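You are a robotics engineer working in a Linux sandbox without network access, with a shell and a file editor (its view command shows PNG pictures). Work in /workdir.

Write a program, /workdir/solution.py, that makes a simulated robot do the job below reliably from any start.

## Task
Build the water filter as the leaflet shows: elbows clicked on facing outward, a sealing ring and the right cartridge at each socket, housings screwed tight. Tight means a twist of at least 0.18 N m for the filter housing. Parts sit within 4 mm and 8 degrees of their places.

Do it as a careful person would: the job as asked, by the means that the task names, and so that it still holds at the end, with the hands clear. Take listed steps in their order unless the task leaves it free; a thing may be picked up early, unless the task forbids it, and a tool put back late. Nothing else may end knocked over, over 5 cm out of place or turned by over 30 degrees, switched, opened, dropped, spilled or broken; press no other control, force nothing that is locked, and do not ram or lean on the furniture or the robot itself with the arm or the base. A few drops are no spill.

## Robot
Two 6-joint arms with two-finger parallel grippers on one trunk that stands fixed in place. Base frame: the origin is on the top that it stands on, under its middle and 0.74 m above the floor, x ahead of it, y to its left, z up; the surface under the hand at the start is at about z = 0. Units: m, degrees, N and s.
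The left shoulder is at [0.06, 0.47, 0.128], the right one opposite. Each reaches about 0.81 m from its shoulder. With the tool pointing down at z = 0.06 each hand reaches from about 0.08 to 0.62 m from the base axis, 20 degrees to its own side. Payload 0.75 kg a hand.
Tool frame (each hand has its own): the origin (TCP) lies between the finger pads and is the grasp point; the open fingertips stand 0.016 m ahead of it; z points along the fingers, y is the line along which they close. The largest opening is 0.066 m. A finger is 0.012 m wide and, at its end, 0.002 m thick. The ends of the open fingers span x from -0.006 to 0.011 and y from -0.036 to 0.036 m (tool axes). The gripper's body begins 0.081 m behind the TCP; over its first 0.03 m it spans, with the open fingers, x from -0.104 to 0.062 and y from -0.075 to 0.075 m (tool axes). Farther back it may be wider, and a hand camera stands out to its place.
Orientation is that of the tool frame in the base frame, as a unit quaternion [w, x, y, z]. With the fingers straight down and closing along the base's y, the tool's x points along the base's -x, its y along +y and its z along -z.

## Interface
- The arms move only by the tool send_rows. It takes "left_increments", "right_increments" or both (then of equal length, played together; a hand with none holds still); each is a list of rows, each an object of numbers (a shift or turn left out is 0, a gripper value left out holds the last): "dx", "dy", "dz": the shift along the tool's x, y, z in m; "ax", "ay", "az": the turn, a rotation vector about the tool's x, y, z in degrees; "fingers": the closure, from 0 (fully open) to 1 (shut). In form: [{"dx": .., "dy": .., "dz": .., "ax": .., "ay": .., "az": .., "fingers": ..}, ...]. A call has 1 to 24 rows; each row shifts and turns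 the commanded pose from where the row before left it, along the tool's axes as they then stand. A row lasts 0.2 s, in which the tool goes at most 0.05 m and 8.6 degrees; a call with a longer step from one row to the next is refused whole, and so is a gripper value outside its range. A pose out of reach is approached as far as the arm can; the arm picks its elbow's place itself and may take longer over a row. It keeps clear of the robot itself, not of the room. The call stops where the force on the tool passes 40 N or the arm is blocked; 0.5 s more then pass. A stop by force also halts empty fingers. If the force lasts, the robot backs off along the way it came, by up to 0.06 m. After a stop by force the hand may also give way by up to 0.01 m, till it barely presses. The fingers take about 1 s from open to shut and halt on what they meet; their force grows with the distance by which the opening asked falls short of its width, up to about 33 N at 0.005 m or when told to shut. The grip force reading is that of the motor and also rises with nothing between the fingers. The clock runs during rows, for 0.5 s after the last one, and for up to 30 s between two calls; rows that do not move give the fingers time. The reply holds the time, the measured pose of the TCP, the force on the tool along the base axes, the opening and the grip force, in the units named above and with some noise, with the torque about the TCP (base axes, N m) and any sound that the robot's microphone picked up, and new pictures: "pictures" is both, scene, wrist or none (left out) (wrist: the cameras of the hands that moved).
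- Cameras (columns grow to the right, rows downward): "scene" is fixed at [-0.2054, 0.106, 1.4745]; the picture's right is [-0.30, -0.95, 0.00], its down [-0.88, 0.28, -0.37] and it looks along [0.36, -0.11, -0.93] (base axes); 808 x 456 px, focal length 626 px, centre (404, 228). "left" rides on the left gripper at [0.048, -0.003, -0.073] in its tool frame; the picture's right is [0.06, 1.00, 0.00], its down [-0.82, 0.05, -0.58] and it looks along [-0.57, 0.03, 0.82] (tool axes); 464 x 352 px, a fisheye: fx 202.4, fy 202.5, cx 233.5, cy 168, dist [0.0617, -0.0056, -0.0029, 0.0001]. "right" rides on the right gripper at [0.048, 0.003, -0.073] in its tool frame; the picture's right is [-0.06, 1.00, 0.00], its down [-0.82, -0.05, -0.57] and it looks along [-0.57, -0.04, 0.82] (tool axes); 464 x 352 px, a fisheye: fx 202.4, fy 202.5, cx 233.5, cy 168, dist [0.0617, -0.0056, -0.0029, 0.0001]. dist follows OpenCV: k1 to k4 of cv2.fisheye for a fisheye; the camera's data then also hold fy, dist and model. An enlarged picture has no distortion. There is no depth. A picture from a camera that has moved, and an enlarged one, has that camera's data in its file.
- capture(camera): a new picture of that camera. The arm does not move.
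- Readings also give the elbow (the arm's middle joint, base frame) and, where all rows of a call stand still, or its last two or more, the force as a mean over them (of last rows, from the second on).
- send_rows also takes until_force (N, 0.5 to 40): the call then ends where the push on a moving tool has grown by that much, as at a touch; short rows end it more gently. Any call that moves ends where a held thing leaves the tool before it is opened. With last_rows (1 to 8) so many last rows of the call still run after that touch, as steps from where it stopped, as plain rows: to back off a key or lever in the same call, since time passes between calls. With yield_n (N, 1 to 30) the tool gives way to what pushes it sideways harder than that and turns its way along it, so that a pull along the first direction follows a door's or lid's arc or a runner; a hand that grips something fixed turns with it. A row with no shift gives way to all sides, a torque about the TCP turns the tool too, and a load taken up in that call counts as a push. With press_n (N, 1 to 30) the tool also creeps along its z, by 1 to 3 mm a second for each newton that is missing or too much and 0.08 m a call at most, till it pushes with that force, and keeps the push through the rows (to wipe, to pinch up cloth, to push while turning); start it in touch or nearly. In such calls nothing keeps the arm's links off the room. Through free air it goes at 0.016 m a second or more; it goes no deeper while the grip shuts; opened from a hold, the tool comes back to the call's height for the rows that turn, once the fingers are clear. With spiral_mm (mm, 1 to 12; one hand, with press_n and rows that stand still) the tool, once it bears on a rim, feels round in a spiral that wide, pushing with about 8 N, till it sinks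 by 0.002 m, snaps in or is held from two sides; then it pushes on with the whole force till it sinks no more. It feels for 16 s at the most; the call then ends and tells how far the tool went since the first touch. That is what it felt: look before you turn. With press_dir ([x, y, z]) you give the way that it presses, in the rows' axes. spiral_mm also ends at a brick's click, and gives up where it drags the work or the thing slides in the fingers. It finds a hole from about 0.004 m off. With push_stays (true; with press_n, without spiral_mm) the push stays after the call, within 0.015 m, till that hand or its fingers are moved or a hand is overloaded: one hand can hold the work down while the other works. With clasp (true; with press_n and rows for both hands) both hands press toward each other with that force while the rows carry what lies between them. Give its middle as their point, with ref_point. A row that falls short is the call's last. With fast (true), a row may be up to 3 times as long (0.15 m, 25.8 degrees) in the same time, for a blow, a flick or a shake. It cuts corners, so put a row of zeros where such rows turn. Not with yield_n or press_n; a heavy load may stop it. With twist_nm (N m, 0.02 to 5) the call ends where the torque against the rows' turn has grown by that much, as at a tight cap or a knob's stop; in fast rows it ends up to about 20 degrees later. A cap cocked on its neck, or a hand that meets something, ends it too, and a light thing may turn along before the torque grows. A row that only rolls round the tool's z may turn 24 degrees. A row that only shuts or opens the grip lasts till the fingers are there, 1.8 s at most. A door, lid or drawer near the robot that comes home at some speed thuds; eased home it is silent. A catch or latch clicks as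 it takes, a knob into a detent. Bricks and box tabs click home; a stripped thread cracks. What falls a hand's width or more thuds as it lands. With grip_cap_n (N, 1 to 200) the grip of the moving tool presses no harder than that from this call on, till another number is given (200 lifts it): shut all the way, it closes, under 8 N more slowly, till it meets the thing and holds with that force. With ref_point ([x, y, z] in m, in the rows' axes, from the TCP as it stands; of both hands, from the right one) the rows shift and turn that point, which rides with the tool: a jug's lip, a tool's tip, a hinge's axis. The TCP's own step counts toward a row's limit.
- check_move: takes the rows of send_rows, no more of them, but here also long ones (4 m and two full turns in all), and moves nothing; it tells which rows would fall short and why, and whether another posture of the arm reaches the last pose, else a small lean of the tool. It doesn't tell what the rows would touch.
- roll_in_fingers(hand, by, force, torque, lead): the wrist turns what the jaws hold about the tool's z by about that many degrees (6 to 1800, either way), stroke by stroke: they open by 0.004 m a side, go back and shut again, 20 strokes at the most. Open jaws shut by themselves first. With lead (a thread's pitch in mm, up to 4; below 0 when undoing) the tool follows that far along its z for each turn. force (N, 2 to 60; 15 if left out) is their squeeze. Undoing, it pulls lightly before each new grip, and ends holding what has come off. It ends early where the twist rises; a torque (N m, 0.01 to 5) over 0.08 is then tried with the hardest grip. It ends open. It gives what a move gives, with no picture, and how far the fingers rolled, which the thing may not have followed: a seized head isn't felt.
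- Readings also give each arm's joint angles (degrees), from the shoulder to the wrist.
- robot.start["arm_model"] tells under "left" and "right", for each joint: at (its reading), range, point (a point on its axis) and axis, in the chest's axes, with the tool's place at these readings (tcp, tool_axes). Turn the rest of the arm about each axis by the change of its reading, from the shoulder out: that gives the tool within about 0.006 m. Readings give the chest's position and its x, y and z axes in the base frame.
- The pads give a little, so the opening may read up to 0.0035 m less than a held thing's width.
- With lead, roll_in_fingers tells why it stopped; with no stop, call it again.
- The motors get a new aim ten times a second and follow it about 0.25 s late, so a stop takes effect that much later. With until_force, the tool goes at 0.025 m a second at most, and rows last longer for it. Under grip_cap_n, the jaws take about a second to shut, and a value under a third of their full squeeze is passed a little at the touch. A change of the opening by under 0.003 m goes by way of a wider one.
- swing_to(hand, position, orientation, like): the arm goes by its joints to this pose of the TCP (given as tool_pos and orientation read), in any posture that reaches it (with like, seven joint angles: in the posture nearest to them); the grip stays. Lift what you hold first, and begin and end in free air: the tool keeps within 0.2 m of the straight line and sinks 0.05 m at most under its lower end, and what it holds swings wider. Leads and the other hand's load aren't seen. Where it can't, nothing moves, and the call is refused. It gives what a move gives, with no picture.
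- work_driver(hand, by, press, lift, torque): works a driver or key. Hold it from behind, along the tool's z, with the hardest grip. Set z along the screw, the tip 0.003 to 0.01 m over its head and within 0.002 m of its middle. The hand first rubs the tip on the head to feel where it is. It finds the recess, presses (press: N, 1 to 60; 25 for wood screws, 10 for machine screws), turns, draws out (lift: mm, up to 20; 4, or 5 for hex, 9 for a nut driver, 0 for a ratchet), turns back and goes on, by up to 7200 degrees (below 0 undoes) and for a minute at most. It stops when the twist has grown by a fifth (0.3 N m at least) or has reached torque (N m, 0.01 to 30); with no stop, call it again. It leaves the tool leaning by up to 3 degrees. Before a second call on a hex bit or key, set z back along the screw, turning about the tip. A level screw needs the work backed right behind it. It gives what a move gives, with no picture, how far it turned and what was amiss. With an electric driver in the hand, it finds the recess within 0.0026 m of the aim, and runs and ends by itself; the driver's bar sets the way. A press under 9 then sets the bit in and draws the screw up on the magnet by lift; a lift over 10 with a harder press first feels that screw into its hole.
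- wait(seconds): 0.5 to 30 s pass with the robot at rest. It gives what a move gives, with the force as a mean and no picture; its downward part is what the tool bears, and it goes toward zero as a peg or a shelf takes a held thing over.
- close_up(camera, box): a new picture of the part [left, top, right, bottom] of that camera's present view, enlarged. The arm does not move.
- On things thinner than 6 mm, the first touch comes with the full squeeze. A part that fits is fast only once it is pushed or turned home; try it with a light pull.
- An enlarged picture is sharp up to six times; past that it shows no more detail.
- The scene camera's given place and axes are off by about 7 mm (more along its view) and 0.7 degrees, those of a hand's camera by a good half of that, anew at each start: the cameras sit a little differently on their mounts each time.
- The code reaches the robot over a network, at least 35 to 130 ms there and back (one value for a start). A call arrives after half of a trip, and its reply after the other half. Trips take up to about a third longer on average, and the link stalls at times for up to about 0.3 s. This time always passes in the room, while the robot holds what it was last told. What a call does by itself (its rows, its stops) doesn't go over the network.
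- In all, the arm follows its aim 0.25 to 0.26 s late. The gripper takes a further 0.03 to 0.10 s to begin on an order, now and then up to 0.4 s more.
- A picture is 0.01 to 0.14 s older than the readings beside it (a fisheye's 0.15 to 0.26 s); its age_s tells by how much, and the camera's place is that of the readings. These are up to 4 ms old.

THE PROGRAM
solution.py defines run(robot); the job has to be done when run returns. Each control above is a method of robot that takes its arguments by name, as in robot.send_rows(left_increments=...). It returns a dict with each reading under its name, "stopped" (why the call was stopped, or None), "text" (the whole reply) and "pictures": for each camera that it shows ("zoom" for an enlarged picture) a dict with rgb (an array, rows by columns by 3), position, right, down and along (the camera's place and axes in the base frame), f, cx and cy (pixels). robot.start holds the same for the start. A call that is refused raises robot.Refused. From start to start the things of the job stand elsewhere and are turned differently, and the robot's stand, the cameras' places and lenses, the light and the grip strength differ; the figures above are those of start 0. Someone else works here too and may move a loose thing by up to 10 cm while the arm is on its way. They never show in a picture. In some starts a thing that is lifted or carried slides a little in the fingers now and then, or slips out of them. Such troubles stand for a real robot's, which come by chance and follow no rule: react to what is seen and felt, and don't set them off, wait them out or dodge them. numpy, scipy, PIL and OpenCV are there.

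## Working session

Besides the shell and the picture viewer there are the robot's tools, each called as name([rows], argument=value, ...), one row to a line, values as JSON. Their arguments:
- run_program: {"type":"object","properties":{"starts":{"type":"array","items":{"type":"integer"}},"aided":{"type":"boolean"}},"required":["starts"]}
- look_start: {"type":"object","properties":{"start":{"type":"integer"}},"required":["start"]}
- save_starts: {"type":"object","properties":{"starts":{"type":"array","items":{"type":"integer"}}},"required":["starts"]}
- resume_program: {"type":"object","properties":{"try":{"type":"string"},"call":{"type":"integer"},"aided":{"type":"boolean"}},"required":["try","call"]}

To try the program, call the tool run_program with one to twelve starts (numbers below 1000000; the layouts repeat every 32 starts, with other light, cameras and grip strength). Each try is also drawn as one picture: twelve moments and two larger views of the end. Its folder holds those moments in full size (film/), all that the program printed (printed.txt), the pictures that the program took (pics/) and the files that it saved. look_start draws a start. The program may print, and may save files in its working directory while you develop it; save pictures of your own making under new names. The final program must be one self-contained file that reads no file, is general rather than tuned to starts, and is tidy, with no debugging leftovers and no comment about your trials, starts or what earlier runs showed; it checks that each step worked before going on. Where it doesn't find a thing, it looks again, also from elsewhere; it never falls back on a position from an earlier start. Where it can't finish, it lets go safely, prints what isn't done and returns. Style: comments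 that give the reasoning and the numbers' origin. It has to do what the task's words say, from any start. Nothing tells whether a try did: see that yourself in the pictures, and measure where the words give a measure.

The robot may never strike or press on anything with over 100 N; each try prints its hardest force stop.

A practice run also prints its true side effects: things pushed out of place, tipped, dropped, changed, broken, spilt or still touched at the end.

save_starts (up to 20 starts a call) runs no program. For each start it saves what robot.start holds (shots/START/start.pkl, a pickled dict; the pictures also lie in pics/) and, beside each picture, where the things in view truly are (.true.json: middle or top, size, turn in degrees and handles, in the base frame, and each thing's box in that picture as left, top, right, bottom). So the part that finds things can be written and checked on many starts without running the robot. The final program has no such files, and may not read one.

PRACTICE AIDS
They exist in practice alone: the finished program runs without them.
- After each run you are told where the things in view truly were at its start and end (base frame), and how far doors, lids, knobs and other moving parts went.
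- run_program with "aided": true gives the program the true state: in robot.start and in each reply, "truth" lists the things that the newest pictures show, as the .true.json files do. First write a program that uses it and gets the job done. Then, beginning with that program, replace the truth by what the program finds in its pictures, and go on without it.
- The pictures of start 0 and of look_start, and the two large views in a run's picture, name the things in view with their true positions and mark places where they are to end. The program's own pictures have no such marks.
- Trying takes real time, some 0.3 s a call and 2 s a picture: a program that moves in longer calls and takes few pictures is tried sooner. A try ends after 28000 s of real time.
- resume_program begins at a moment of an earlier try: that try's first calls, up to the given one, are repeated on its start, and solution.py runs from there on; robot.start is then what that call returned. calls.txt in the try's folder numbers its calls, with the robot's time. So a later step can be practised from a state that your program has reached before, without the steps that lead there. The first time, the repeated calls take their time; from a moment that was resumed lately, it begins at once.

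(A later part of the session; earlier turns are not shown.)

```bash
cd /workdir; cat src/30_shapes.py
```

```text
# ---------------------------------------------------------------------------
# Shapes. Sizes were measured in enlarged pictures of the parts and the hand.
# A part's own frame has its origin in the middle of its foot, and z up.
# ---------------------------------------------------------------------------

# The base: x runs from IN to OUT, and the labels lie on the -y side.
SLAB = np.array([0.27, 0.13, 0.030])
SOCKETS = [np.array([x, 0.0204]) for x in (-0.087, 0.0, 0.087)]
SOCKET_TOP, SOCKET_RADIUS, SOCKET_BORE, SPIGOT_TOP = 0.049, 0.023, 0.018, 0.054
STEMS = [np.array([x, -0.0462]) for x in (-0.109, 0.109)]
STEM_TOP, STEM_RADIUS = 0.045, 0.0043
LABEL_Y, LABEL_HALF = -0.0203, (0.0283, 0.0061)

BOARD = np.array([0.25, 0.25, 0.012])
# On one board two ribs carry the rings: their top, how far off the middle they run, and their half extent.
RIB_TOP, RIBS_OUT, RIBS_HALF = 0.020, 0.07, (0.017, 0.119)

# The leaflet leans back from its lower edge, which is its frame's x axis.
LEAFLET_HALF_WIDTH, LEAFLET_TOP = 0.21, np.array([0.0, 0.146, 0.265])

OPEN = 0.066
# The middle of the fingers' gripping faces lies this far along the tool's x, their tips along its z.
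PAD_X, TIP = 0.003, 0.0165


def rounded_slab(size, r=0.002):
    x, y, z = size / [2, 2, 1]
    cuts = ((0, r, r), (r, 0, r), (r, r, 0), (0.3 * r, r, 0.3 * r), (r, 0.3 * r, 0.3 * r))
    return np.vstack([box((a - x, x - a), (b - y, y - b), (c, z - c)) for a, b, c in cuts])


BOARD_SOLID = rounded_slab(BOARD)
# The base's sides mirror the wood, so it is its top face that stands out.
SLAB_FACE = np.array([corner for corner in rounded_slab(SLAB) if corner[2] > SLAB[2] / 2])
SOCKET_SOLIDS = [lathe((SOCKET_RADIUS, SLAB[2]), (SOCKET_RADIUS, SOCKET_TOP), centre=c, n=16) for c in SOCKETS]


def base_outline(eye):
    edges = Edges(eye)
    edges.silhouette(SLAB_FACE, PALE_ON_WOOD, 0.006, SOCKET_SOLIDS)
    for centre in SOCKETS:
        edges.silhouette(circle(SOCKET_BORE, SOCKET_TOP, centre), DARK_INSIDE, 0.003)
    # The first label is white on white; the other two are dark.
    for x, _ in SOCKETS[1:]:
        label = box(x + LABEL_HALF[0] * np.array([-1, 1]), LABEL_Y + LABEL_HALF[1] * np.array([-1, 1]), (SLAB[2],))
        edges.silhouette(label, DARK_INSIDE, 0.003, SOCKET_SOLIDS)
    return edges


def board_outline(eye):
    edges = Edges(eye)
    edges.silhouette(BOARD_SOLID, PALE_ON_WOOD, 0.008)
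    return edges


LEAFLET_SHEET = np.array([[x, 0, 0] + k * LEAFLET_TOP for x in (-LEAFLET_HALF_WIDTH, LEAFLET_HALF_WIDTH)
                          for k in (0, 1)])


def leaflet_outline(eye):
    edges = Edges(eye)
    edges.silhouette(LEAFLET_SHEET, PALE_ON_WOOD, 0.008)
    return edges


def finger(width, side):
    """The tapering front part of a finger, in the tool frame."""
    y = side * (width / 2 + np.array([0.0, 0.0013, 0.0032, 0.0227]))
    return np.vstack([box((-0.0009, 0.0084), y[:2], (TIP,)), box((-0.0162, 0.0194), y[2:], (-0.035,))])


def finger_root(width, side):
    y = side * (width / 2 + np.array([0.002, 0.029]))
    return box((-0.026, 0.028), y, (-0.033, -0.07))


def fingers_outline(width):
    def outline(eye):
        edges = Edges(eye)
        for side in (1, -1):
            edges.silhouette(finger(width, side), DARK_INSIDE, 0.001, where=lambda p: p[:, 2] > -0.018)
        return edges
    return outline


def gripper_solids(width):
    """What a hand's camera sees of that hand."""
    rail = box((-0.04, 0.02), (-0.076, 0.076), (-0.07, -0.1))
    return [part(width, side) for part in (finger, finger_root) for side in (1, -1)] + [rail]


def leaning(azimuth, lean, roll=0.0):
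    """Tool axes that lean from straight down toward the azimuth, and are then rolled.

    Without roll the fingers close level, and the camera is on the side away from the azimuth."""
    return rz(azimuth) @ ry(-lean) @ np.diag([-1.0, 1, -1]) @ rz(roll)


def grip(point, azimuth, lean, reach, roll=0):
    """The tool's pose in a part's frame, with the fingertips reaching that far past the point."""
    axes = leaning(azimuth, lean, roll)
    return pose(point - axes @ [PAD_X, 0, TIP - reach], axes)


SPINS = np.array([pose(axes=rz(degrees)) for degrees in range(0, 360, 15)])
LEVELS = (0.0, BOARD[2], SLAB[2])


class Part:
    """A thing to be fitted. pose is None until it has been found."""

    kind = ""
    radius = height = 0.0
    opening = OPEN
    # The turns that leave it looking the same: about its axis, and end over end.
    spins, is_reversible = SPINS, False
    # (how it is tipped, the levels it may rest on, the headings to try) for each way of lying.
    attitudes = []
    # In wide pictures of the table, what it must show of its outline and colour to count as found.
    # Each lies between what the true part and what the best look-alike get.
    least_support, least_colour = 0.65, 0.0
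    # How it may be laid down on its side.
    lying = [ry(90)]
    # Fitting it: the height of its foot when seated; how far above that it meets its guide, and
    # clears all below it; from how high above the seat it is let go; and the push (N) that seats it.
    level, entry, clears, drop, push = SLAB[2], 0.0, 0.0, 0.0, 0

    def __init__(self, name, colour):
        self.name, self.colour = name, colour
        self.pose = None
        # Its pose on the base, once it has been fitted there.
        self.seat = None

    @property
    def centroid(self):
        return Z * self.height / 2

    @property
    def middle(self):
        return apply(self.pose, self.centroid)

    @property
    def tilt(self):
        return angle(self.pose[:3, 2], Z)

    @property
    def is_in_doubt(self):
        return self.tilt > 20 and not self.is_reversible

    def alternatives(self):
        """The poses that a wide picture may confuse with the one that was found."""
        return [self.pose, self.pose @ pose((0, 0, self.height), rx(180))]

    def likenesses(self, T):
        """The poses that look the same as T."""
        ends = [T, T @ pose((0, 0, self.height), rx(180))] if self.is_reversible else [T]
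        return np.vstack([end @ self.spins for end in ends])

    def solids(self):
        """Corner points of its convex pieces."""
        return [lathe((self.radius, 0), (self.radius, self.height))]

    def cylinders(self):
        """(pose of the middle, radius, half length) of the pieces to keep clear of."""
        return [(pose((0, 0, self.height / 2)), self.radius, self.height / 2)]

    def opaque(self):
        """The cylinders that hide what is behind them."""
        return self.cylinders()

    def skin(self):
        """Points on the surface, to test it against other things."""
        return np.vstack([apply(T, circle(r, z, n=10)) for T, r, half in self.cylinders()
                          for z in np.linspace(-half, half, 2 + int(half / 0.012))])

    def core(self):
        """Points well inside, which show the part's colour from every side."""
        return np.vstack([apply(T, circle(0.45 * r, z, n=4)) for T, r, half in self.cylinders()
                          for z in np.linspace(0.005 - half, half - 0.005, 2 + int(half / 0.012))])

    def span(self, grip_pose):
        """Its width between the fingers."""
        return np.ptp(np.vstack(self.solids()) @ grip_pose[:3, 1])

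    def makeshift_grips(self):
        """Poorer grips, for where none of the proper ones will do."""
        return []

    def sketch(self, eye):
        """The edges that stay put when it is seen from various sides above."""
        return self.outline(eye)

    def resting(self, axes, level=0.0):
        """The pose with these axes that lies on the level, its middle over the origin."""
        middle, lowest = axes @ self.centroid, (np.vstack(self.solids()) @ axes[2]).min()
        return pose((-middle[0], -middle[1], level - lowest), axes)

    def grounded(self):
        """Its pose, set onto the table, a board or the base if it was seen within 4 mm of that."""
        gaps = np.array(LEVELS) - apply(self.pose, np.vstack(self.solids()))[:, 2].min()
        least = min(gaps, key=abs)
        return shifted(self.pose, least * Z * (abs(least) < 0.004))

    def rests(self):
        """The ways it may lie about: on the table, a board or the base, or leaning on an edge of one."""
        return [self.resting(rz(yaw) @ tipped, level) for tipped, levels, yaws in self.attitudes
                for level in levels for yaw in yaws]


class Elbow(Part):
    """Its spout points along x."""

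    kind = "elbow"
    radius, height, opening = 0.0095, 0.0315, 0.05
    spins, least_support, least_colour = SPINS[:1], 0.48, 0.72
    attitudes = [(rx(roll), LEVELS, range(0, 360, 20)) for roll in (0, 90, 180, 270)]
    lying = [rx(90), rx(270)]
    # The click takes 8 to 10 N.
    entry = clears = STEM_TOP - SLAB[2]
    push = 13
    SPOUT = pose((0, 0, 0.0225), ry(90))
    SPOUT_RADIUS, SPOUT_BORE, SPOUT_END, COLLET_RADIUS, COLLET_END = 0.0072, 0.0034, 0.0213, 0.0063, 0.0242
    BODY = lathe((0.0088, 0), (radius, 0.001), (radius, 0.027), (0.0091, 0.0287), (0.0082, 0.0302), (0.0067, 0.0312),
                 (0.005, height))
    ARM = apply(SPOUT, lathe((SPOUT_RADIUS, 0), (SPOUT_RADIUS, SPOUT_END - 0.0007), (0.0065, SPOUT_END)))
    COLLET = apply(SPOUT, lathe((COLLET_RADIUS, SPOUT_END), (COLLET_RADIUS, COLLET_END)))
    centroid = np.array([0.0035, 0, 0.017])
    is_in_doubt = True

    def alternatives(self):
        turns = [rz(yaw) @ tipped for tipped, _, yaws in self.attitudes for yaw in yaws]
        return [self.pose] + [pose(self.middle - axes @ self.centroid, axes) for axes in turns]

    def solids(self):
        return [self.BODY, self.ARM, self.COLLET]

    def cylinders(self):
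        half = self.COLLET_END / 2
        return super().cylinders() + [(self.SPOUT @ pose((0, 0, half)), self.SPOUT_RADIUS, half)]

    def grips(self):
        """Across the body, askew by no more than the fingers clear the spout; or from spout to back."""
        leans = range(-180, 180, 10)
        middle = self.SPOUT[:3, 3] + X * (self.COLLET_END - self.radius) / 2
        return ([grip((0, 0, 0.021), side + askew, lean, 0.007)
                 for side in (0, 180) for askew in (-12, 0, 12) for lean in leans]
                + [grip(middle, side, lean, 0.006) for side in (90, -90) for lean in leans])

    def makeshift_grips(self):
        """From top to foot, to take it away from a board's edge."""
        return [grip(Z * self.height / 2, side + askew, 90, 0.005, roll)
                for side in (90, -90) for askew in (-20, 0, 20) for roll in (90, -90)]

    def outline(self, eye):
        edges = Edges(eye)
        kind = BLUE_INSIDE if self.colour == "blue" else GREEN_INSIDE
        towards = unit(eye - self.SPOUT[:3, 3])
        collet_in_front = [self.COLLET] if towards[0] > 0.2 else []
        edges.silhouette(self.BODY, kind, 0.001, [self.ARM] + collet_in_front)
        edges.silhouette(self.ARM, kind, 0.001, [self.BODY] + collet_in_front)
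        edges.silhouette(self.COLLET, ANY, 0.001, [] if collet_in_front else [self.BODY, self.ARM])
        if towards[0] > 0.4:
            edges.silhouette(apply(self.SPOUT, circle(self.SPOUT_BORE, self.COLLET_END)), DARK_INSIDE, 0.001)
        if towards[2] < -0.5:
            edges.silhouette(circle(STEM_RADIUS), DARK_INSIDE, 0.001)
        return edges


class Ring(Part):
    kind = "ring"
    radius, height, is_reversible = 0.0285, 0.005, True
    attitudes = [(ry(0), LEVELS + (RIB_TOP, SOCKET_TOP), [0]), (ry(15), LEVELS, range(0, 360, 45)),
                 (ry(30), LEVELS, range(0, 360, 45))]
    lying = []
    # The fingertips reach below the ring, and would meet the slab before it does.
    entry = clears = SOCKET_TOP - SLAB[2]
    drop = 0.004
    BORE, BEVEL = 0.0235, 0.001
    OUTSIDE = lathe((radius - BEVEL, 0), (radius, BEVEL), (radius, height - BEVEL), (radius - BEVEL, height))
    INSIDE = circle(BORE + BEVEL), circle(BORE, BEVEL), circle(BORE, height - BEVEL), circle(BORE + BEVEL, height)

    def opaque(self):
        return []

    def core(self):
        return circle((self.radius + self.BORE) / 2, self.height / 2, n=16)

    def grips(self):
        return [grip((0, 0, self.height / 2), 0, lean, 0.005) for lean in range(-30, 41, 10)]

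    def makeshift_grips(self):
        """With the very tips, when it lies flat on something."""
        return [grip((0, 0, self.height / 2), 0, lean, 0.0018 - 0.004 * math.sin(math.radians(abs(lean))))
                for lean in range(-20, 21, 10)]

    def outline(self, eye):
        edges = Edges(eye)
        edges.silhouette(self.OUTSIDE, RED_INSIDE, 0.002)
        # The hole is what shows through all of the inner edges.
        for edge in self.INSIDE:
            others = [other for other in self.INSIDE if other is not edge]
            edges.silhouette(edge, -RED_INSIDE, 0.002, where=lambda p: np.all([covered(p, o, eye) for o in others], 0))
        return edges


class Cartridge(Part):
    kind = "cartridge"
    radius, height, opening, is_reversible = 0.0157, 0.105, 0.055, True
    attitudes = [(ry(0), LEVELS, [0]), (ry(90), LEVELS, range(0, 180, 8)), (ry(82), [0], range(0, 360, 8)),
                 (ry(72), [0], range(0, 360, 8))]
    entry = clears = SPIGOT_TOP - SLAB[2]
    push = 4
    BORE = 0.0057

    def __init__(self, name, colour):
        super().__init__(name, colour)
        self.least_support, self.least_colour = (0.75, 0.0) if colour == "white" else (0.6, 0.35)

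    def grips(self):
        return [grip((0, 0, self.height - 0.018), 0, lean, 0.011) for lean in range(-90, 91, 10)]

    def makeshift_grips(self):
        """By the middle, and less deep, where both ends lie too close to something."""
        return [grip(self.centroid, 0, side * lean, 0.006) for side in (1, -1) for lean in (70, 90)]

    def outline(self, eye):
        edges = Edges(eye)
        kind = {"blue": BLUE_INSIDE, "black": DARK_INSIDE, "white": ANY}[self.colour]
        edges.silhouette(self.solids()[0], kind, 0.002)
        for z, outward in ((0, -1), (self.height, 1)):
            if outward * (eye[2] - z) > 0.02:
                edges.silhouette(circle(self.BORE, z, n=24), DARK_INSIDE, 0.0015)
        return edges


class Housing(Part):
    """A clear tube between an open collar at the foot and a closed cap on top."""

    kind = "housing"
    radius, height = 0.0278, 0.125
    attitudes = ([(ry(tilt), LEVELS + (0.04, SOCKET_TOP), [0]) for tilt in (0, 180)]
                 + [(ry(90), LEVELS[:2], range(0, 360, 8))]
                 + [(ry(tilt), [0], range(0, 360, 8)) for tilt in (76, 84, 96, 104)])
    # It rests on the thread until it is turned, and has to pass over the cartridge.
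    level, push = 0.043, 5
    entry, clears = SOCKET_TOP - level, SLAB[2] + Cartridge.height - level
    BORE, TUBE_RADIUS, COLLAR_TOP, CAP_FOOT, CAP_RADIUS = 0.0237, 0.026, 0.0145, 0.1065, 0.0274
    COLLAR = lathe((radius, 0), (radius, COLLAR_TOP))
    CAP = lathe((CAP_RADIUS, CAP_FOOT), (CAP_RADIUS, height - 0.003), (CAP_RADIUS - 0.003, height))

    def opaque(self):
        return [(pose((0, 0, (low + high) / 2)), self.radius, (high - low) / 2)
                for low, high in ((0, self.COLLAR_TOP), (self.CAP_FOOT, self.height))]

    def core(self):
        return circle(0.016, (self.CAP_FOOT + self.height) / 2, n=8)

    def grips(self):
        return [grip((0, 0, 0.11), 0, lean, 0.012) for lean in range(-90, 91, 10)]

    def makeshift_grips(self):
        """By the tube, and less deep, where the cap lies too close to a wall or the leaflet."""
        return [grip((0, 0, z), 0, side * lean, 0.007) for z in (0.03, 0.06, 0.09)
                for side in (1, -1) for lean in (70, 90, 110)]

    def sketch(self, eye):
        """Lying, it shows best by the tops of its two white bands and the sides of its tube."""
        if abs(unit(eye)[2]) > 0.7:
            return self.outline(eye)
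        edges, up = Edges(eye), unit(eye * [1, 1, 0])
        for z in (0, self.COLLAR_TOP, self.CAP_FOOT, self.height - 0.001):
            edges.silhouette(circle(self.radius, z), ANY, 0.006, where=lambda p: p @ up > 0.6 * self.radius)
        for side in (1, -1):
            points = side * self.TUBE_RADIUS * cross(up, Z) + np.linspace(0.03, 0.09, 6)[:, None] * Z
            edges.add(points, np.tile(Z, (6, 1)), ANY)
        return edges

    def outline(self, eye):
        edges = Edges(eye)
        cap_is_nearer = eye[2] > self.height / 2
        edges.silhouette(self.CAP, ANY, 0.003, [] if cap_is_nearer else [self.COLLAR])
        edges.silhouette(self.COLLAR, ANY, 0.003, [self.CAP] if cap_is_nearer else [])
        if eye[2] > self.COLLAR_TOP + 0.01:
            edges.silhouette(circle(self.BORE, self.COLLAR_TOP), ANY, 0.003, [self.CAP])
            edges.silhouette(circle(self.radius, self.COLLAR_TOP), ANY, 0.003, [self.CAP],
                             where=lambda p: unit(p[:, :2]) @ unit(eye[:2]) > 0.5)
        elif eye[2] < -0.01:
            edges.silhouette(circle(self.BORE, 0), ANY, 0.003)
        return edges
```

```bash
cd /workdir; cat src/40_arm.py
```

```text
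# ---------------------------------------------------------------------------
# The arms: kinematics, the error of their readings, and moving them.
# ---------------------------------------------------------------------------

SIDES = ("left", "right")
# Link sizes and joint ranges are those of robot.start["arm_model"]. The six moving
# joints are counted the same way in both arms: the left arm reads three of them negated.
UPPER_ARM, FOREARM, HAND = np.array([0.06, 0.0, 0.3]), 0.3, 0.2
JOINT_SIGNS = {"left": np.array([-1, 1, 1, -1, 1, -1]), "right": np.ones(6)}
JOINT_AXES = (2, 1, 1, 2, 1, 2)
# Kept inside the ranges by what the readings may be off, and clear of the two
# singular postures: the straight elbow (11 degrees) and the straight wrist (0).
LOWEST = np.array([-120.0, -80, 23, -140, 14, -168])
HIGHEST = np.array([120.0, 66, 165, 140, 121, 168])
# A joint sticks until its aim is ahead of it by these degrees, and these more for each N m
# that it bears: nine tenths of what small steps to and fro measure, so as not to overshoot.
STICTION, STICTION_BY_LOAD = np.array([0.16, 0.22, 0.28, 0.14, 0.21, 0.12]), np.array([0, 0.08, 0, 0, 0, 0])


class Trouble(Exception):
    """A step did not work out."""


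def spins(axis, degrees):
    c, s = np.cos(np.radians(degrees)), np.sin(np.radians(degrees))
    R = np.zeros(np.shape(degrees) + (3, 3))
    i, j = (axis + 1) % 3, (axis + 2) % 3
    R[..., axis, axis], R[..., i, i], R[..., j, j], R[..., j, i], R[..., i, j] = 1, c, c, s, -s
    return R


def links(q, shoulder):
    """Elbow, wrist, tool pose and joint axes for joint angles (..., 6)."""
    R, frames = np.eye(3), []
    for k, axis in enumerate(JOINT_AXES):
        R = R @ spins(axis, q[..., k])
        frames.append(R)
    elbow = shoulder + frames[1] @ UPPER_ARM
    wrist = elbow + FOREARM * frames[2][..., 2]
    tool = np.zeros(q.shape[:-1] + (4, 4))
    tool[..., :3, :3], tool[..., :3, 3], tool[..., 3, 3] = R, wrist + HAND * R[..., 2], 1
    return elbow, wrist, tool, np.stack([F[..., axis] for F, axis in zip(frames, JOINT_AXES)], -2)


def joints_for(tool, shoulder):
    """Joint angles, elbow up and wrist bent down, for tool poses (..., 4, 4)."""
    R = tool[..., :3, :3]
    wrist = tool[..., :3, 3] - HAND * R[..., 2] - shoulder
    out = np.hypot(wrist[..., 0], wrist[..., 1])
    upper, crank = np.linalg.norm(UPPER_ARM), math.atan2(UPPER_ARM[0], UPPER_ARM[2])
    bend = np.arccos(np.clip((out ** 2 + wrist[..., 2] ** 2 - upper ** 2 - FOREARM ** 2) / (2 * upper * FOREARM), -1, 1))
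    lean = np.arctan2(out, wrist[..., 2]) - np.arctan2(FOREARM * np.sin(bend), upper + FOREARM * np.cos(bend))
    first = np.degrees([np.arctan2(wrist[..., 1], wrist[..., 0]), lean - crank, bend + crank])
    M = np.swapaxes(spins(2, first[0]) @ spins(1, first[1] + first[2]), -1, -2) @ R
    last = np.degrees([np.arctan2(M[..., 1, 2], M[..., 0, 2]), np.arccos(np.clip(M[..., 2, 2], -1, 1)),
                       np.arctan2(M[..., 2, 1], -M[..., 2, 0])])
    return np.moveaxis(np.concatenate([first, last]), 0, -1)


def in_range(q):
    return np.all((q >= LOWEST) & (q <= HIGHEST), -1)


def quaternion_pose(position, wxyz):
    return pose(position, Rotation.from_quat(np.roll(wxyz, -1)).as_matrix())


class Arm:
    """One arm. Its poses are the true ones, as far as the calibration knows them."""

    # The readings' error: each joint's offset (degrees), each joint's sag (degrees for
    # each N m of weight it bears), the camera's place on its mount (m, rad) and a shift
    # of the whole arm (m). These are their standard deviations before any picture.
    OFFSET, SAG, MOUNT, SHIFT = slice(0, 6), slice(6, 12), slice(12, 18), slice(18, 21)
    ERROR_SPREAD = np.r_[1, 1, 1.5, 2.5, 2.5, 4, 0.01, 0.15, 0.4, 1, 1, 1, [0.004] * 3, [0.006] * 3, [0.0015] * 3]

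    def __init__(self, link, side):
        self.link, self.side = link, side
        start = link.reply
        self.shoulder = np.add(start["chest position"], start["arm_model"][side]["point"][1])
        self.nominal_mount = inv(self.read_pose) @ View(start["pictures"][side]).read_pose
        self.calibration = None
        self.heading = np.zeros(6)
        self.holding = self.in_hand = None
        # Whether the hand is so close to things that it has to leave the way it came.
        self.is_at_work = False

    def frozen(self):
        """The arm as it reads now. Its poses still gain from what the calibration learns later."""
        arm = copy.copy(self)
        arm.link = copy.copy(self.link)
        return arm

    @property
    def error(self):
        return self.calibration.state[self.calibration.span[self.side]]

    def reading(self, name):
        return np.array(self.link.reply[f"{self.side}_{name}"])

    @property
    def read_pose(self):
        return quaternion_pose(self.reading("tool_pos"), self.reading("orientation"))

    @property
    def read_joints(self):
        return np.delete(self.reading("joint angles"), 2) * JOINT_SIGNS[self.side]

    @property
    def width(self):
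        return float(self.reading("grip_width"))

    @property
    def load(self):
        """The held part's pose."""
        return self.tool @ self.in_hand

    def weight_on(self, q):
        """The torque of gravity on each joint. Rough masses do, since the sag's size is fitted."""
        elbow, wrist, tool, axes = links(q, self.shoulder)
        masses = ((0.8, 1, (self.shoulder + elbow) / 2), (0.7, 2, (elbow + wrist) / 2),
                  (0.8, 5, apply(tool, [-0.01, 0, -0.11])))
        pivots = np.array([self.shoulder, self.shoulder, elbow, wrist, wrist, wrist])
        return sum((np.arange(6) <= last) * (np.cross(at - pivots, -9.81 * mass * Z) * axes).sum(1)
                   for mass, last, at in masses)

    def joint_error(self, q, error):
        return error[self.OFFSET] + error[self.SAG] * self.weight_on(q)

    def tool_under(self, error):
        q = self.read_joints
        read, true = links(np.array([q, q + self.joint_error(q, error)]), self.shoulder)[2]
        return shifted(true @ inv(read) @ self.read_pose, error[self.SHIFT])

    def mount_under(self, error):
        return nudge(self.nominal_mount, error[self.MOUNT])

    @property
    def tool(self):
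        return self.tool_under(self.error)

    @property
    def camera(self):
        return self.tool @ self.mount_under(self.error)

    @property
    def origin(self):
        return self.shoulder + self.error[self.SHIFT]

    def joints_for(self, tool):
        return joints_for(np.asarray(tool), self.origin)

    @property
    def joints(self):
        """The true joint angles now."""
        q = self.read_joints
        q = q + self.joint_error(q, self.error)
        finer = self.joints_for(self.tool)
        return finer if np.abs(finer - q).max() < 3 else q

    def send(self, rows, **options):
        return self.link.call("send_rows", **{f"{self.side}_increments": rows}, **options)

    def rows_along(self, path):
        """Rows that take the tool through these joint angles, leading each joint by its stiction."""
        aims, turned_at = [], self.joints
        for q in [turned_at, *path]:
            moves = np.abs(q - turned_at) > 0.08
            self.heading = np.where(moves, np.sign(q - turned_at), self.heading)
            turned_at = np.where(moves, q, turned_at)
            lead = self.heading * (STICTION + STICTION_BY_LOAD * np.abs(self.weight_on(q)))
            aims.append(q + lead - self.joint_error(q, self.error))
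        tools, rows = links(np.array(aims), self.shoulder)[2], []
        for a, b in zip(tools, tools[1:]):
            step = difference(a, b)
            parts = int(max(np.linalg.norm(step[:3]) / 0.049, np.linalg.norm(step[3:]) / 0.148)) + 1
            for k in range(parts):
                shift = Rotation.from_rotvec(-step[3:] * k / parts).apply(step[:3]) / parts
                values = np.r_[shift, np.degrees(step[3:]) / parts]
                rows.append(dict(zip(("dx", "dy", "dz", "ax", "ay", "az"), values.tolist())))
        return rows

    def paced(self, corners, speed):
        """Joint angles, one set for each row, along straight joint paths with a gentle start and end."""
        corners = np.vstack([self.joints, corners])
        fine = np.vstack([corners[:1]] + [np.linspace(a, b, 2 + int(np.abs(b - a).max()))[1:]
                                          for a, b in zip(corners, corners[1:])])
        tools = links(fine, self.origin)[2]
        way = np.linalg.norm(np.diff(tools[:, :3, 3], axis=0), axis=1)
        swing = np.linalg.norm(np.diff(tools[:, :3, :3], axis=0), axis=(1, 2)) / math.sqrt(2)
        # A row lasts 0.2 s. A turn counts as the way of a point 0.3 m out, so that at
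        # the top speed of 0.2 m/s it stays under the 8.6 degrees that a row may have.
        cost = np.r_[0, np.cumsum(np.maximum(way, 0.3 * swing) / (0.2 * speed) + 1e-9)]
        n = int(cost[-1] + min(2, 3 * cost[-1])) + 1
        pace = np.minimum(1, np.minimum(np.arange(1, n + 1), np.arange(n, 0, -1)) / 3)
        at = np.cumsum(pace) / pace.sum() * cost[-1]
        return np.array([np.interp(at, cost, column) for column in fine.T]).T

    def follow(self, corners, speed=0.2, **options):
        """Moves through the joint angles; tells why the robot stopped short, if it did."""
        rows = self.rows_along(self.paced(corners, speed)) + [{}]
        for first in range(0, len(rows), 24):
            stopped = self.send(rows[first:first + 24], **options)["stopped"]
            if stopped:
                return stopped
        return None

    def line_to(self, tool):
        """Joint angles along the straight line to a tool pose."""
        start = self.tool
        step = difference(start, tool)
        n = 1 + int(max(np.linalg.norm(step[:3]) / 0.005, np.linalg.norm(step[3:]) / 0.05))
        path = np.vstack([self.joints, self.joints_for([nudge(start, step * k / n) for k in range(1, n + 1)])])
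        path = np.unwrap(path, period=360, axis=0)
        if np.abs(np.diff(path, axis=0)).max() > 25:
            raise Trouble("the arm cannot go straight there")
        return path[1:]

    def glide(self, tool, speed=0.1, **options):
        return self.follow(self.line_to(tool), speed, **options)

    def settle(self, tool, point=(0, 0, 0), across=0.001, height=0.002, degrees=1.0, tries=5):
        """Corrects until a point of the tool is where it would be in that pose."""
        for attempt in range(tries + 1):
            miss = apply(self.tool, point) - apply(tool, point)
            if np.hypot(*miss[:2]) < across and abs(miss[2]) < height and gap(self.tool, tool)[1] < degrees:
                return True
            if attempt < tries:
                self.glide(tool)
        return False

    def press(self, newtons, rows, **options):
        """Pushes straight down for so many rows."""
        down = -self.read_pose[2, :3]
        return self.send([{}] * rows, press_n=newtons, press_dir=down.tolist(), **options)

    def set_opening(self, width, force=200):
        self.send([{"fingers": float(np.clip(1 - width / OPEN, 0, 1))}, {}], grip_cap_n=force)

    def view(self, picture):
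        view = View(picture, self.camera)
        view.hide([apply(self.tool, solid) for solid in gripper_solids(self.width)], int(view.focal[0] / 80))
        return view

    def picture(self):
        return self.link.ask("capture", camera=self.side)["pictures"][self.side]

    def look(self):
        return self.view(self.picture())

    def look_closely(self, points, margin):
        """An enlarged picture that takes in the points and a margin (m) round them."""
        wide = self.link.lenses[self.side]
        wide.pose = self.camera
        points = np.atleast_2d(points)
        pixels = np.clip(wide.pixels(points), 0, wide.size)
        border = margin * wide.focal[0] / np.linalg.norm(points - wide.eye, axis=1).min()
        low = np.clip(pixels.min(0) - border, 0, wide.size - 24)
        high = np.clip(pixels.max(0) + border, low + 24, wide.size)
        reply = self.link.ask("close_up", camera=self.side, box=np.r_[low, high].astype(int).tolist())
        return self.view(reply["pictures"]["zoom"])


class Link:
    """The robot and its newest readings."""

    def __init__(self, robot):
        self.robot, self.reply, self.sounds = robot, robot.start, []
        self.lenses = {side: View(robot.start["pictures"][side]) for side in SIDES}

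    def ask(self, name, **arguments):
        try:
            return getattr(self.robot, name)(**arguments)
        except self.robot.Refused as refusal:
            raise Trouble(f"the robot refused {name}: {refusal}") from refusal

    def call(self, name, **arguments):
        reply = self.ask(name, **arguments)
        self.reply = {**self.reply, **reply}
        self.sounds += [word for line in re.findall("heard:.*", reply["text"]) for word in re.findall(r"\w+", line)[1:]]
        return reply


class Landmark:
    """A big thing that stands flat on the table. Its x, y and heading belong to the calibration's state."""

    def __init__(self, calibration, first, outline):
        self.calibration, self.span, self.outline = calibration, slice(first, first + 3), outline
        self.found = False

    def pose_under(self, state):
        x, y, yaw = state[self.span]
        return pose((x, y, 0), rz(yaw))

    @property
    def pose(self):
        return self.pose_under(self.calibration.state)

    def loosen(self, shift, degrees):
        self.calibration.covariance[self.span, self.span] += np.diag([shift, shift, degrees]) ** 2

    def guess(self, T, shift, degrees):
        """Forgets where it was."""
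        self.calibration.state[self.span] = T[0, 3], T[1, 3], heading(T[:3, 0])
        self.calibration.covariance[self.span] = self.calibration.covariance[:, self.span] = 0
        self.loosen(shift, degrees)


class Calibration:
    """A Kalman filter for the errors of both arms and the places of the base and the two boards."""

    # What the error model leaves over, at the tool.
    UNEXPLAINED = spread(0.0008, 0.25)

    def __init__(self, arms):
        n = len(Arm.ERROR_SPREAD)
        self.state = np.zeros(9 + 2 * n)
        self.covariance = np.diag(np.r_[np.ones(9), Arm.ERROR_SPREAD, Arm.ERROR_SPREAD] ** 2)
        self.base = Landmark(self, 0, base_outline)
        self.boards = [Landmark(self, first, board_outline) for first in (3, 6)]
        self.span = {arm.side: slice(9 + k * n, 9 + (k + 1) * n) for k, arm in enumerate(arms)}
        for arm in arms:
            arm.calibration = self

    def slopes(self, predict):
        here = predict(self.state)
        return np.array([difference(here, predict(self.state + step)) for step in 1e-4 * np.eye(len(self.state))]).T / 1e-4

    def learn(self, predict, seen, noise):
        """Takes in one pose that a camera saw; refuses it if it lies over five deviations off."""
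        slopes, miss = self.slopes(predict), difference(predict(self.state), seen)
        weight = np.linalg.inv(slopes @ self.covariance @ slopes.T + noise)
        if miss @ weight @ miss > 45:
            return False
        gain = self.covariance @ slopes.T @ weight
        self.state = self.state + gain @ miss
        self.covariance = self.covariance - gain @ slopes @ self.covariance
        self.covariance = (self.covariance + self.covariance.T) / 2
        return True

    def in_camera(self, arm, landmark):
        """The landmark's pose in the arm's camera, as a function of the state."""
        cameras = {}

        def predict(state):
            error = state[self.span[arm.side]]
            if error.tobytes() not in cameras:
                cameras[error.tobytes()] = inv(arm.tool_under(error) @ arm.mount_under(error))
            return cameras[error.tobytes()] @ landmark.pose_under(state)
        return predict

    def sight(self, arm, view, landmark):
        """The landmark's pose as this view shows it, or None. The filter learns from it."""
        predict, expected = self.in_camera(arm, landmark), landmark.pose
        slopes, unexplained = self.slopes(predict), spread_about(expected, self.UNEXPLAINED, arm.tool)
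        covariance = slopes @ self.covariance @ slopes.T + unexplained
        loose = 4 * covariance + spread(0.002, 0.5)
        for start in (expected, None):
            start = search(view, landmark.outline, expected, loose) if start is None else start
            found = fit([view], landmark.outline, start, 4 * loose, expected)
            if found.support > 0.8 and found.count > 50:
                local = fit([view], landmark.outline, found.pose, covariance, expected, reaches=(2, 2))
                if self.learn(predict, inv(view.pose) @ found.pose, np.linalg.inv(found.information + np.eye(6)) + unexplained):
                    # The same pose relative to the camera, whose own pose has just been corrected.
                    return arm.camera @ inv(view.pose) @ local.pose
        return None

    def learn_mount(self, arm, picture):
        """Finds the camera's place on the hand from the open, empty fingers in its picture."""
        def tool_in_camera(state):
            return inv(arm.mount_under(state[self.span[arm.side]]))

        view, outline = View(picture, arm.camera), fingers_outline(arm.width)
        # Only the step from the nearly black fingers counts, not steps among lighter things.
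        view.log = np.minimum(view.log, np.float32(math.log(120)))
        loose = spread_about(arm.tool, spread(0.004, 0.4), view.pose)
        found = fit([view], outline, search(view, outline, arm.tool, loose), 4 * loose, arm.tool)
        if found.support < 0.9:
            return False
        noise = np.linalg.inv(found.information + np.eye(6)) + spread(0.0002, 0.1)
        return self.learn(tool_in_camera, inv(view.pose) @ found.pose, noise)
```

```bash
cd /workdir; cat src/50_room.py src/60_find.py
```

```text
# ---------------------------------------------------------------------------
# What is in the way, and paths round it.
# ---------------------------------------------------------------------------

# The table top that the robot is bolted to; walls rise from its far and right edges.
TABLE_X, TABLE_Y = (-0.05, 0.74), (-0.645, 0.55)
# No part is taller than a housing on a board or on its socket.
TALLEST = 0.17
# Kept from all things on the way: the soft arm cuts corners by about half of it.
MARGIN = 0.02


def grid(x, y, z):
    return box(*(np.linspace(*axis) for axis in (x, y, z)))


def balls(points, radius):
    return np.c_[points, np.broadcast_to(radius, len(points))]


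# The hand behind its fingers as balls (x, y, z, radius) in the tool frame, each with some
# 6 mm to spare: the rail, the fisheye, the bracket opposite it, and the wrist.
HAND_BALLS = np.vstack([
    balls(grid((-0.024, 0.012, 3), (-0.064, 0.064, 8), (-0.09, -0.09, 1)), 0.021),
    balls(grid((0.03, 0.051, 2), (0, 0, 1), (-0.079, -0.079, 1)), 0.02),
    balls(grid((-0.098, -0.098, 1), (-0.014, 0.014, 3), (-0.11, -0.098, 2)), 0.021),
    balls(grid((-0.075, -0.05, 2), (-0.012, 0.012, 2), (-0.118, -0.118, 1)), 0.025),
    balls(grid((-0.005, -0.005, 1), (0, 0, 1), (-0.2, -0.125, 4)), 0.046)])


def hand_balls(width):
    """The whole hand; the fingers have next to nothing to spare at their tips, more farther back."""
    rows = []
    for z, x_low, x_high, inner, outer, radius in (
            (0.0155, 0.0, 0.0075, 0.001, 0.001, 0.001), (0.008, -0.002, 0.009, 0.0015, 0.003, 0.0015),
            (0.0, -0.004, 0.01, 0.0025, 0.006, 0.0025), (-0.01, -0.006, 0.011, 0.004, 0.009, 0.004),
            (-0.022, -0.01, 0.014, 0.006, 0.014, 0.006), (-0.04, -0.02, 0.021, 0.009, 0.022, 0.009),
            (-0.06, -0.016, 0.018, 0.013, 0.02, 0.012)):
        y = width / 2 + np.array([inner, outer])
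        rows.append(balls(box(np.linspace(x_low, x_high, 3), np.r_[y, -y], (z,)), radius))
    return np.vstack(rows + [HAND_BALLS])


class Block:
    """A box, or with one half size less a cylinder about z, centred on its pose."""

    def __init__(self, T, *half):
        self.into, self.centre, self.half = inv(T), T[:3, 3], np.array(half)
        self.reach = np.linalg.norm(half)

    def distance(self, points):
        p = apply(self.into, points)
        if len(self.half) == 2:
            p = np.stack([np.hypot(p[..., 0], p[..., 1]), p[..., 2]], -1)
        beyond = np.abs(p) - self.half
        return np.linalg.norm(np.maximum(beyond, 0), axis=-1) + np.minimum(beyond.max(-1), 0)


def rod(a, b, radius):
    return Block(pose((a + b) / 2, frame(b - a)), radius, np.linalg.norm(b - a) / 2 + radius / 2)


def blocks_at(T, cylinders):
    return [Block(T @ middle, radius, half) for middle, radius, half in cylinders]


def base_blocks(T):
    blocks = [Block(T @ pose((0, 0, SLAB[2] / 2)), *SLAB / 2)]
    blocks += [Block(T @ pose((*c, SOCKET_TOP / 2)), SOCKET_RADIUS, SOCKET_TOP / 2) for c in SOCKETS]
    return blocks + [Block(T @ pose((*c, STEM_TOP / 2)), STEM_RADIUS, STEM_TOP / 2) for c in STEMS]


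def leaflet_block(T):
    lean = frame(LEAFLET_TOP)
    middle = LEAFLET_TOP / 2 + 0.045 * lean[:, 1]
    return Block(T @ pose(middle, lean), LEAFLET_HALF_WIDTH + 0.005, 0.05, np.linalg.norm(LEAFLET_TOP) / 2 + 0.005)


def segment_distance(points, a, b):
    along = b - a
    share = np.clip(((points - a) * along).sum(-1, keepdims=True) / (along * along).sum(-1, keepdims=True), 0, 1)
    return np.linalg.norm(points - a - share * along, axis=-1)


class Space:
    """The room as one arm meets it, with its fingers at a given opening and perhaps a load."""

    def __init__(self, arm, blocks, width, load=None):
        self.arm, self.blocks = arm, blocks
        self.balls = hand_balls(width)
        if load is not None:
            self.balls = np.vstack([self.balls, balls(load, 0.002)])

    def clearance(self, q):
        """Least gap to anything, for each set of joint angles (n, 6); -1 outside the joints' ranges."""
        q = np.atleast_2d(q)
        result, valid = np.full(len(q), -1.0), np.flatnonzero(in_range(q))
        for first in range(0, len(valid), 200):
            some = valid[first:first + 200]
            result[some] = self._clearance(q[some])
        return result

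    def _clearance(self, q):
        shoulder = self.arm.origin
        elbow, wrist, tool, _ = links(q, shoulder)
        hand = np.einsum("nij,kj->nki", tool[:, :3, :3], self.balls[:, :3]) + tool[:, None, :3, 3]
        limb = elbow[:, None] + np.linspace(0, 1, 7)[:, None] * (wrist - elbow)[:, None]
        points = np.concatenate([hand, limb], 1)
        radii = np.r_[self.balls[:, 3], 0.075, 0.07, 0.05, 0.05, 0.05, 0.05, 0.05]
        walls = np.minimum(TABLE_X[1] - points[..., 0], points[..., 1] - TABLE_Y[0])
        least = (np.minimum(points[..., 2], walls - 0.01) - radii).min(1)
        for block in self.blocks:
            near = np.linalg.norm(points - block.centre, axis=-1) - radii < block.reach + 0.04
            which, ball = np.nonzero(near)
            np.minimum.at(least, which, block.distance(points[near]) - radii[ball])
        # The hand against its own arm; the balls next to the wrist belong there.
        far = np.linalg.norm(self.balls[:, :3] + HAND * Z, axis=1) > 0.085
        for a, b, radius in ((shoulder, elbow[:, None], 0.05), (elbow[:, None], wrist[:, None], 0.026),
                             (shoulder * [1, 1, 0], shoulder * [1, 1, 0.3], 0.11)):
            own = segment_distance(hand[:, far], a, b) - radius - self.balls[far, 3]
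            least = np.minimum(least, own.min(1) + 0.01)
        return np.minimum(least, 0.04)

    def clearance_at(self, tools):
        return self.clearance(self.arm.joints_for(tools))

    def passable(self, a, b):
        """Whether the straight joint path keeps the margin, bar what its two ends themselves lack."""
        path = np.linspace(a, b, 2 + int(np.abs(b - a).max() / 1.5))
        gaps = self._clearance(path)
        way = np.r_[0, np.cumsum(np.linalg.norm(np.diff(links(path, self.arm.origin)[2][:, :3, 3], axis=0), axis=1))]
        needed = np.minimum(MARGIN, np.minimum(gaps[0] + 0.15 * way, gaps[-1] + 0.15 * (way[-1] - way)) - 0.002)
        return bool(np.all(gaps >= needed))

    def ways_out(self, q):
        """Free postures with the hand raised or drawn back from this one."""
        tool = links(q, self.arm.origin)[2]
        inward = unit((self.arm.origin - tool[:3, 3]) * [1, 1, 0])
        moves = [up * Z + back * inward for up in (0.03, 0.07, 0.12, 0.18, 0.25) for back in (0, 0.05, 0.12)]
        raised = self.arm.joints_for([shifted(tool, move) for move in moves] + [backed(tool, 0.04), backed(tool, 0.09)])
        # Tipping the whole arm back at the shoulder raises the hand in any posture.
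        tipped = [q - [0, a, b, 0, -c, 0] for a, b, c in ((12, 0, 6), (25, 0, 15), (35, -10, 20), (25, 20, 35))]
        options = np.vstack([raised, np.clip(tipped, LOWEST, HIGHEST)])
        return options[(self.clearance(options) > MARGIN) & (np.abs(options - q).max(1) < 100)]

    def route(self, goal):
        """Corners of the shortest free joint path to the goal, by way of raised postures where need be."""
        ends = np.array([self.arm.joints, goal])
        high = np.array([[share * ends[0, 0] + (1 - share) * ends[1, 0], shoulder, 75, 0, wrist, end[5]]
                         for share in (0, 0.5, 1) for shoulder, wrist in ((-30, 115), (-10, 80)) for end in ends])
        stops = np.vstack([ends, self.ways_out(ends[0]), self.ways_out(ends[1]), high[self.clearance(high) > MARGIN]])
        # Joints count by how far they move the hand; each corner costs a little as well.
        lengths = np.linalg.norm((stops[:, None] - stops) * [1, 1, 0.7, 0.3, 0.4, 0.2], axis=-1) + 3
        if self.arm.holding is None:
            # Things may have been moved since they were seen, so an empty hand would rather cross above them all.
            places = links(stops, self.arm.origin)[2][:, :3, 3]
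            low = np.maximum(TALLEST + 0.04 - places[:, 2], 0)
            lengths += 1500 * (low[:, None] + low) * np.linalg.norm((places[:, None] - places)[..., :2], axis=-1)
        checked = set()
        while True:
            path = shortest_path(lengths)
            if path is None:
                raise Trouble(f"the {self.arm.side} arm finds no free path")
            for leg in zip(path, path[1:]):
                if leg not in checked and not self.passable(*stops[list(leg)]):
                    lengths[leg] = np.inf
                    break
                checked.add(leg)
            else:
                return stops[path[1:]]


def shortest_path(lengths):
    """The stops of the shortest way from stop 0 to stop 1, or None."""
    _, before = dijkstra(lengths, indices=0, return_predecessors=True)
    path = [1]
    while before[path[0]] >= 0:
        path.insert(0, int(before[path[0]]))
    return path if path[0] == 0 else None
# ---------------------------------------------------------------------------
# Finding things anywhere on the table.
# ---------------------------------------------------------------------------

COLOURS = ("red", "green", "blue", "black", "white")


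def ramp(values, low, high):
    return np.clip((values - low) / (high - low), 0, 1)


def colour_shares(log, usual):
    """How much each pixel has of each of the COLOURS, against the picture's usual colour.

    Against that, rings read about 0.7 in red, elbows 0.4 in green or 0.9 in blue, and carbon 1.3 darker."""
    r, g, b = np.moveaxis(log - usual, -1, 0)
    red, green, blue = ramp(r - g, 0.2, 0.45), ramp(g - (r + b) / 2, 0.12, 0.3), ramp(b - r, 0.4, 0.65)
    plain = 1 - np.maximum(red, np.maximum(green, blue))
    light = (r + g + b) / 3
    return np.stack([red, green, blue, plain * ramp(-light, 0.75, 1.1), plain * ramp(light, -0.3, 0.1)], -1)


class Evidence:
    """What some views together show at each point over the table: level edges and colours.

    Each view is spread along its rays. What truly is at a point adds up over the views, and the rest blurs."""

    STEP, TOP = 0.004, 0.144

    def __init__(self, views):
        self.origin = np.array([TABLE_X[0], TABLE_Y[0], 0.0])
        nx, ny, nz = np.ceil((np.array([TABLE_X[1], TABLE_Y[1], self.TOP]) - self.origin) / self.STEP).astype(int)
        sums = np.zeros((nz, nx, ny, 3 + len(COLOURS)), np.float32)
        for view in views:
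            plan, corner, cell = self.plan(view)
            for k in range(nz):
                # A higher level shows the same rays, drawn together toward the camera.
                scale = view.eye[2] / (view.eye[2] - k * self.STEP)
                x, y = (view.eye[:2] + scale * (self.origin - view.eye)[:2] - corner) / cell
                size = scale * self.STEP / cell
                sums[k] += cv2.warpAffine(plan, np.array([[size, 0, y], [0, size, x]]), (ny, nx),
                                          flags=cv2.INTER_LINEAR | cv2.WARP_INVERSE_MAP)
        # A point that only one view shows, and that at a slant, counts for little.
        self.channels = np.ascontiguousarray(np.moveaxis(sums[..., 1:] / (sums[..., :1] + 0.4), -1, 0))

    @staticmethod
    def plan(view, cell=0.002):
        """The view laid flat on the table: weight, then edge direction and colours times that weight."""
        span = np.arange(-1.5 * view.eye[2], 1.5 * view.eye[2], cell)
        places = np.stack(np.meshgrid(view.eye[0] + span, view.eye[1] + span, [0.0], indexing="ij"), -1)[:, :, 0]
        pixels = view.pixels(places)
        shown = cv2.erode(view.shows(pixels).astype(np.uint8), np.ones((5, 5)))
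        weight = shown * ramp(-unit(places - view.eye)[..., 2], 0.55, 0.9)
        log = view.sample(view.blurred(0.7), pixels)
        along_x, along_y = np.gradient(cv2.GaussianBlur(log, (0, 0), 1.3), axis=(0, 1))
        # Squaring the gradient as a complex number makes a step count the same whichever side is lighter.
        edge = ((along_x + 1j * along_y) ** 2).mean(-1)
        edge /= np.abs(edge) + 0.015 ** 2
        usual = np.median(log[weight > 0.5], 0)
        layers = np.dstack([np.ones_like(weight), edge.real, edge.imag, colour_shares(log, usual)])
        return (layers * weight[..., None]).astype(np.float32), places[0, 0, :2], cell

    def clear(self, blocks, margin=0.005):
        """Forgets what shows at things that are already known."""
        for block in blocks:
            reach = block.reach + margin
            low = np.maximum((block.centre - reach - self.origin) / self.STEP, 0).astype(int)
            high = np.maximum((block.centre + reach - self.origin) / self.STEP + 2, 0).astype(int)
            part = self.channels[:, low[2]:high[2], low[0]:high[0], low[1]:high[1]]
            cells = np.moveaxis(np.indices(part.shape[1:])[[1, 2, 0]], 0, -1) + low
            part[:, block.distance(self.origin + self.STEP * cells) < margin] = 0

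    def summed(self, channel, points, weights):
        """For each place on the table, the weighted mean of a channel at these points from there."""
        _, nx, ny = self.channels[channel].shape
        # In the flattened volume a step in space is one fixed step, which makes this quick.
        flat, total = self.channels[channel].ravel(), np.zeros(nx * ny, np.float32)
        for first, weight in zip(np.rint(points / self.STEP).astype(int) @ [ny, 1, nx * ny], weights):
            if 0 <= first <= len(flat) - len(total):
                total = cv2.scaleAdd(flat[first:first + len(total)], float(weight), total, total)
        return total.reshape(nx, ny) / len(points)

    def score(self, shape, T, colour, core):
        """How well each place on the table suits a shape that rests there as in T."""
        points, directions, _ = shape(apply(inv(T), 0.6 * Z)).arrays()
        pick = np.linspace(0, len(points) - 1, min(len(points), 60)).astype(int)
        points, directions = apply(T, points[pick]), directions[pick] @ T[:3, :3].T
        across = -(directions[:, 0] + 1j * directions[:, 1]) ** 2
        edges = self.summed(0, points, across.real) + self.summed(1, points, across.imag)
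        if colour is None:
            return edges
        share = self.summed(2 + COLOURS.index(colour), apply(T, core), np.ones(len(core)))
        # Sheen on the table looks white too, so that white things are told mainly by their edges.
        return edges * ramp(share, 0, 0.4) if colour == "white" else share * (0.5 + edges)

    def proposals(self, shape, rests, places, poses, colour=None, core=None):
        """For each of the likeliest places, its likeliest poses."""
        scores = np.array([self.score(shape, T, colour, core) for T in rests])
        best, result = scores.max(0), []
        peaks = np.argwhere((best >= cv2.dilate(best, np.ones((9, 9)))) & (best > max(0.1, 0.2 * best.max())))
        for peak in peaks[np.argsort(-best[tuple(peaks.T)])[:places]]:
            low = np.maximum(peak - 4, 0)
            window = scores[:, low[0]:peak[0] + 5, low[1]:peak[1] + 5]
            result.append([])
            for k in np.argsort(-window.max((1, 2)))[:poses]:
                cell = low + np.unravel_index(window[k].argmax(), window[k].shape)
                result[-1].append(shifted(rests[k], self.origin + self.STEP * np.r_[cell, 0]))
        return result


def headings(*degrees):
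    return [pose(axes=rz(yaw)) for yaw in range(*degrees)]


def showing(views, point, count):
    """The nearest views that show a point."""
    views = [view for view in views if view.shows(view.pixels(point[None]))[0] and not view.screened(point[None])[0]]
    return sorted(views, key=lambda view: np.linalg.norm(view.eye - point))[:count]


def part_spread(part, shift, degrees):
    """Covariance of a part's pose about its middle; a round part is kept from spinning."""
    spin = degrees if len(part.spins) == 1 else 0.01
    return spread_about(np.eye(4), spread(shift, (degrees, degrees, spin)), pose(part.centroid))


def colour_match(views, part, T):
    """How much the part's core would show its colour in these views."""
    shares = []
    for view in views:
        pixels = view.pixels(apply(T, part.core()))
        usual = np.median(view.log[view.free][::20], 0)
        shares += list(colour_shares(view.sample(view.log, pixels), usual)[view.shows(pixels), COLOURS.index(part.colour)])
    return np.mean(shares) if shares else 0.0


def agreement(views, shape, T, reaches=(3, 2)):
    """The support for a pose when each view may be off by what the calibration leaves over."""
    fits = [fit([view], shape, T, spread(0.0015, 0.7), reaches=reaches) for view in views]
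    return sum(each.count for each in fits) / max(sum(each.visible for each in fits), 1)


def best_fit(views, part, starts, reaches=(4, 3)):
    """The best fit of a part to several views, from any of these starting poses."""
    loose = part_spread(part, 0.005, 10)
    rough = sorted((fit(views, part.outline, T, loose, reaches=reaches) for T in starts), key=lambda each: -each.support)
    fits = [fit(views, part.outline, each.pose, loose, reaches=(3, 2, 2)) for each in rough[:5]
            if each.support > rough[0].support - 0.12]
    for each in fits:
        each.support = agreement(views, part.outline, each.pose, (*reaches[1:], 2))
    return max(fits, key=lambda each: each.support)


def sought(evidence, views, part, count):
    """The poses of up to so many parts like this one."""
    is_white, fits = part.colour == "white", []
    for starts in evidence.proposals(part.sketch, part.rests(), 14 if is_white else 3 + count, 4, part.colour, part.core()):
        near = showing(views, apply(starts[0], part.centroid), 5)
        if len(near) < 2:
            continue
        found = best_fit(near, part, starts)
        if found.support > part.least_support and colour_match(near, part, found.pose) > part.least_colour:
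            fits.append(found)
        if sum(each.support > part.least_support + 0.15 for each in apart(fits, part)) >= count:
            break
    return [each.pose for each in apart(fits, part)[:count]]


def apart(fits, part):
    """The fits, best first, without those that share their place with a better one."""
    kept = []
    for found in sorted(fits, key=lambda each: -each.support):
        core = apply(found.pose, np.vstack([part.core(), part.centroid]))
        if all(block.distance(core).min() > 0 for other in kept for block in blocks_at(other.pose, part.cylinders())):
            kept.append(found)
    return kept
```

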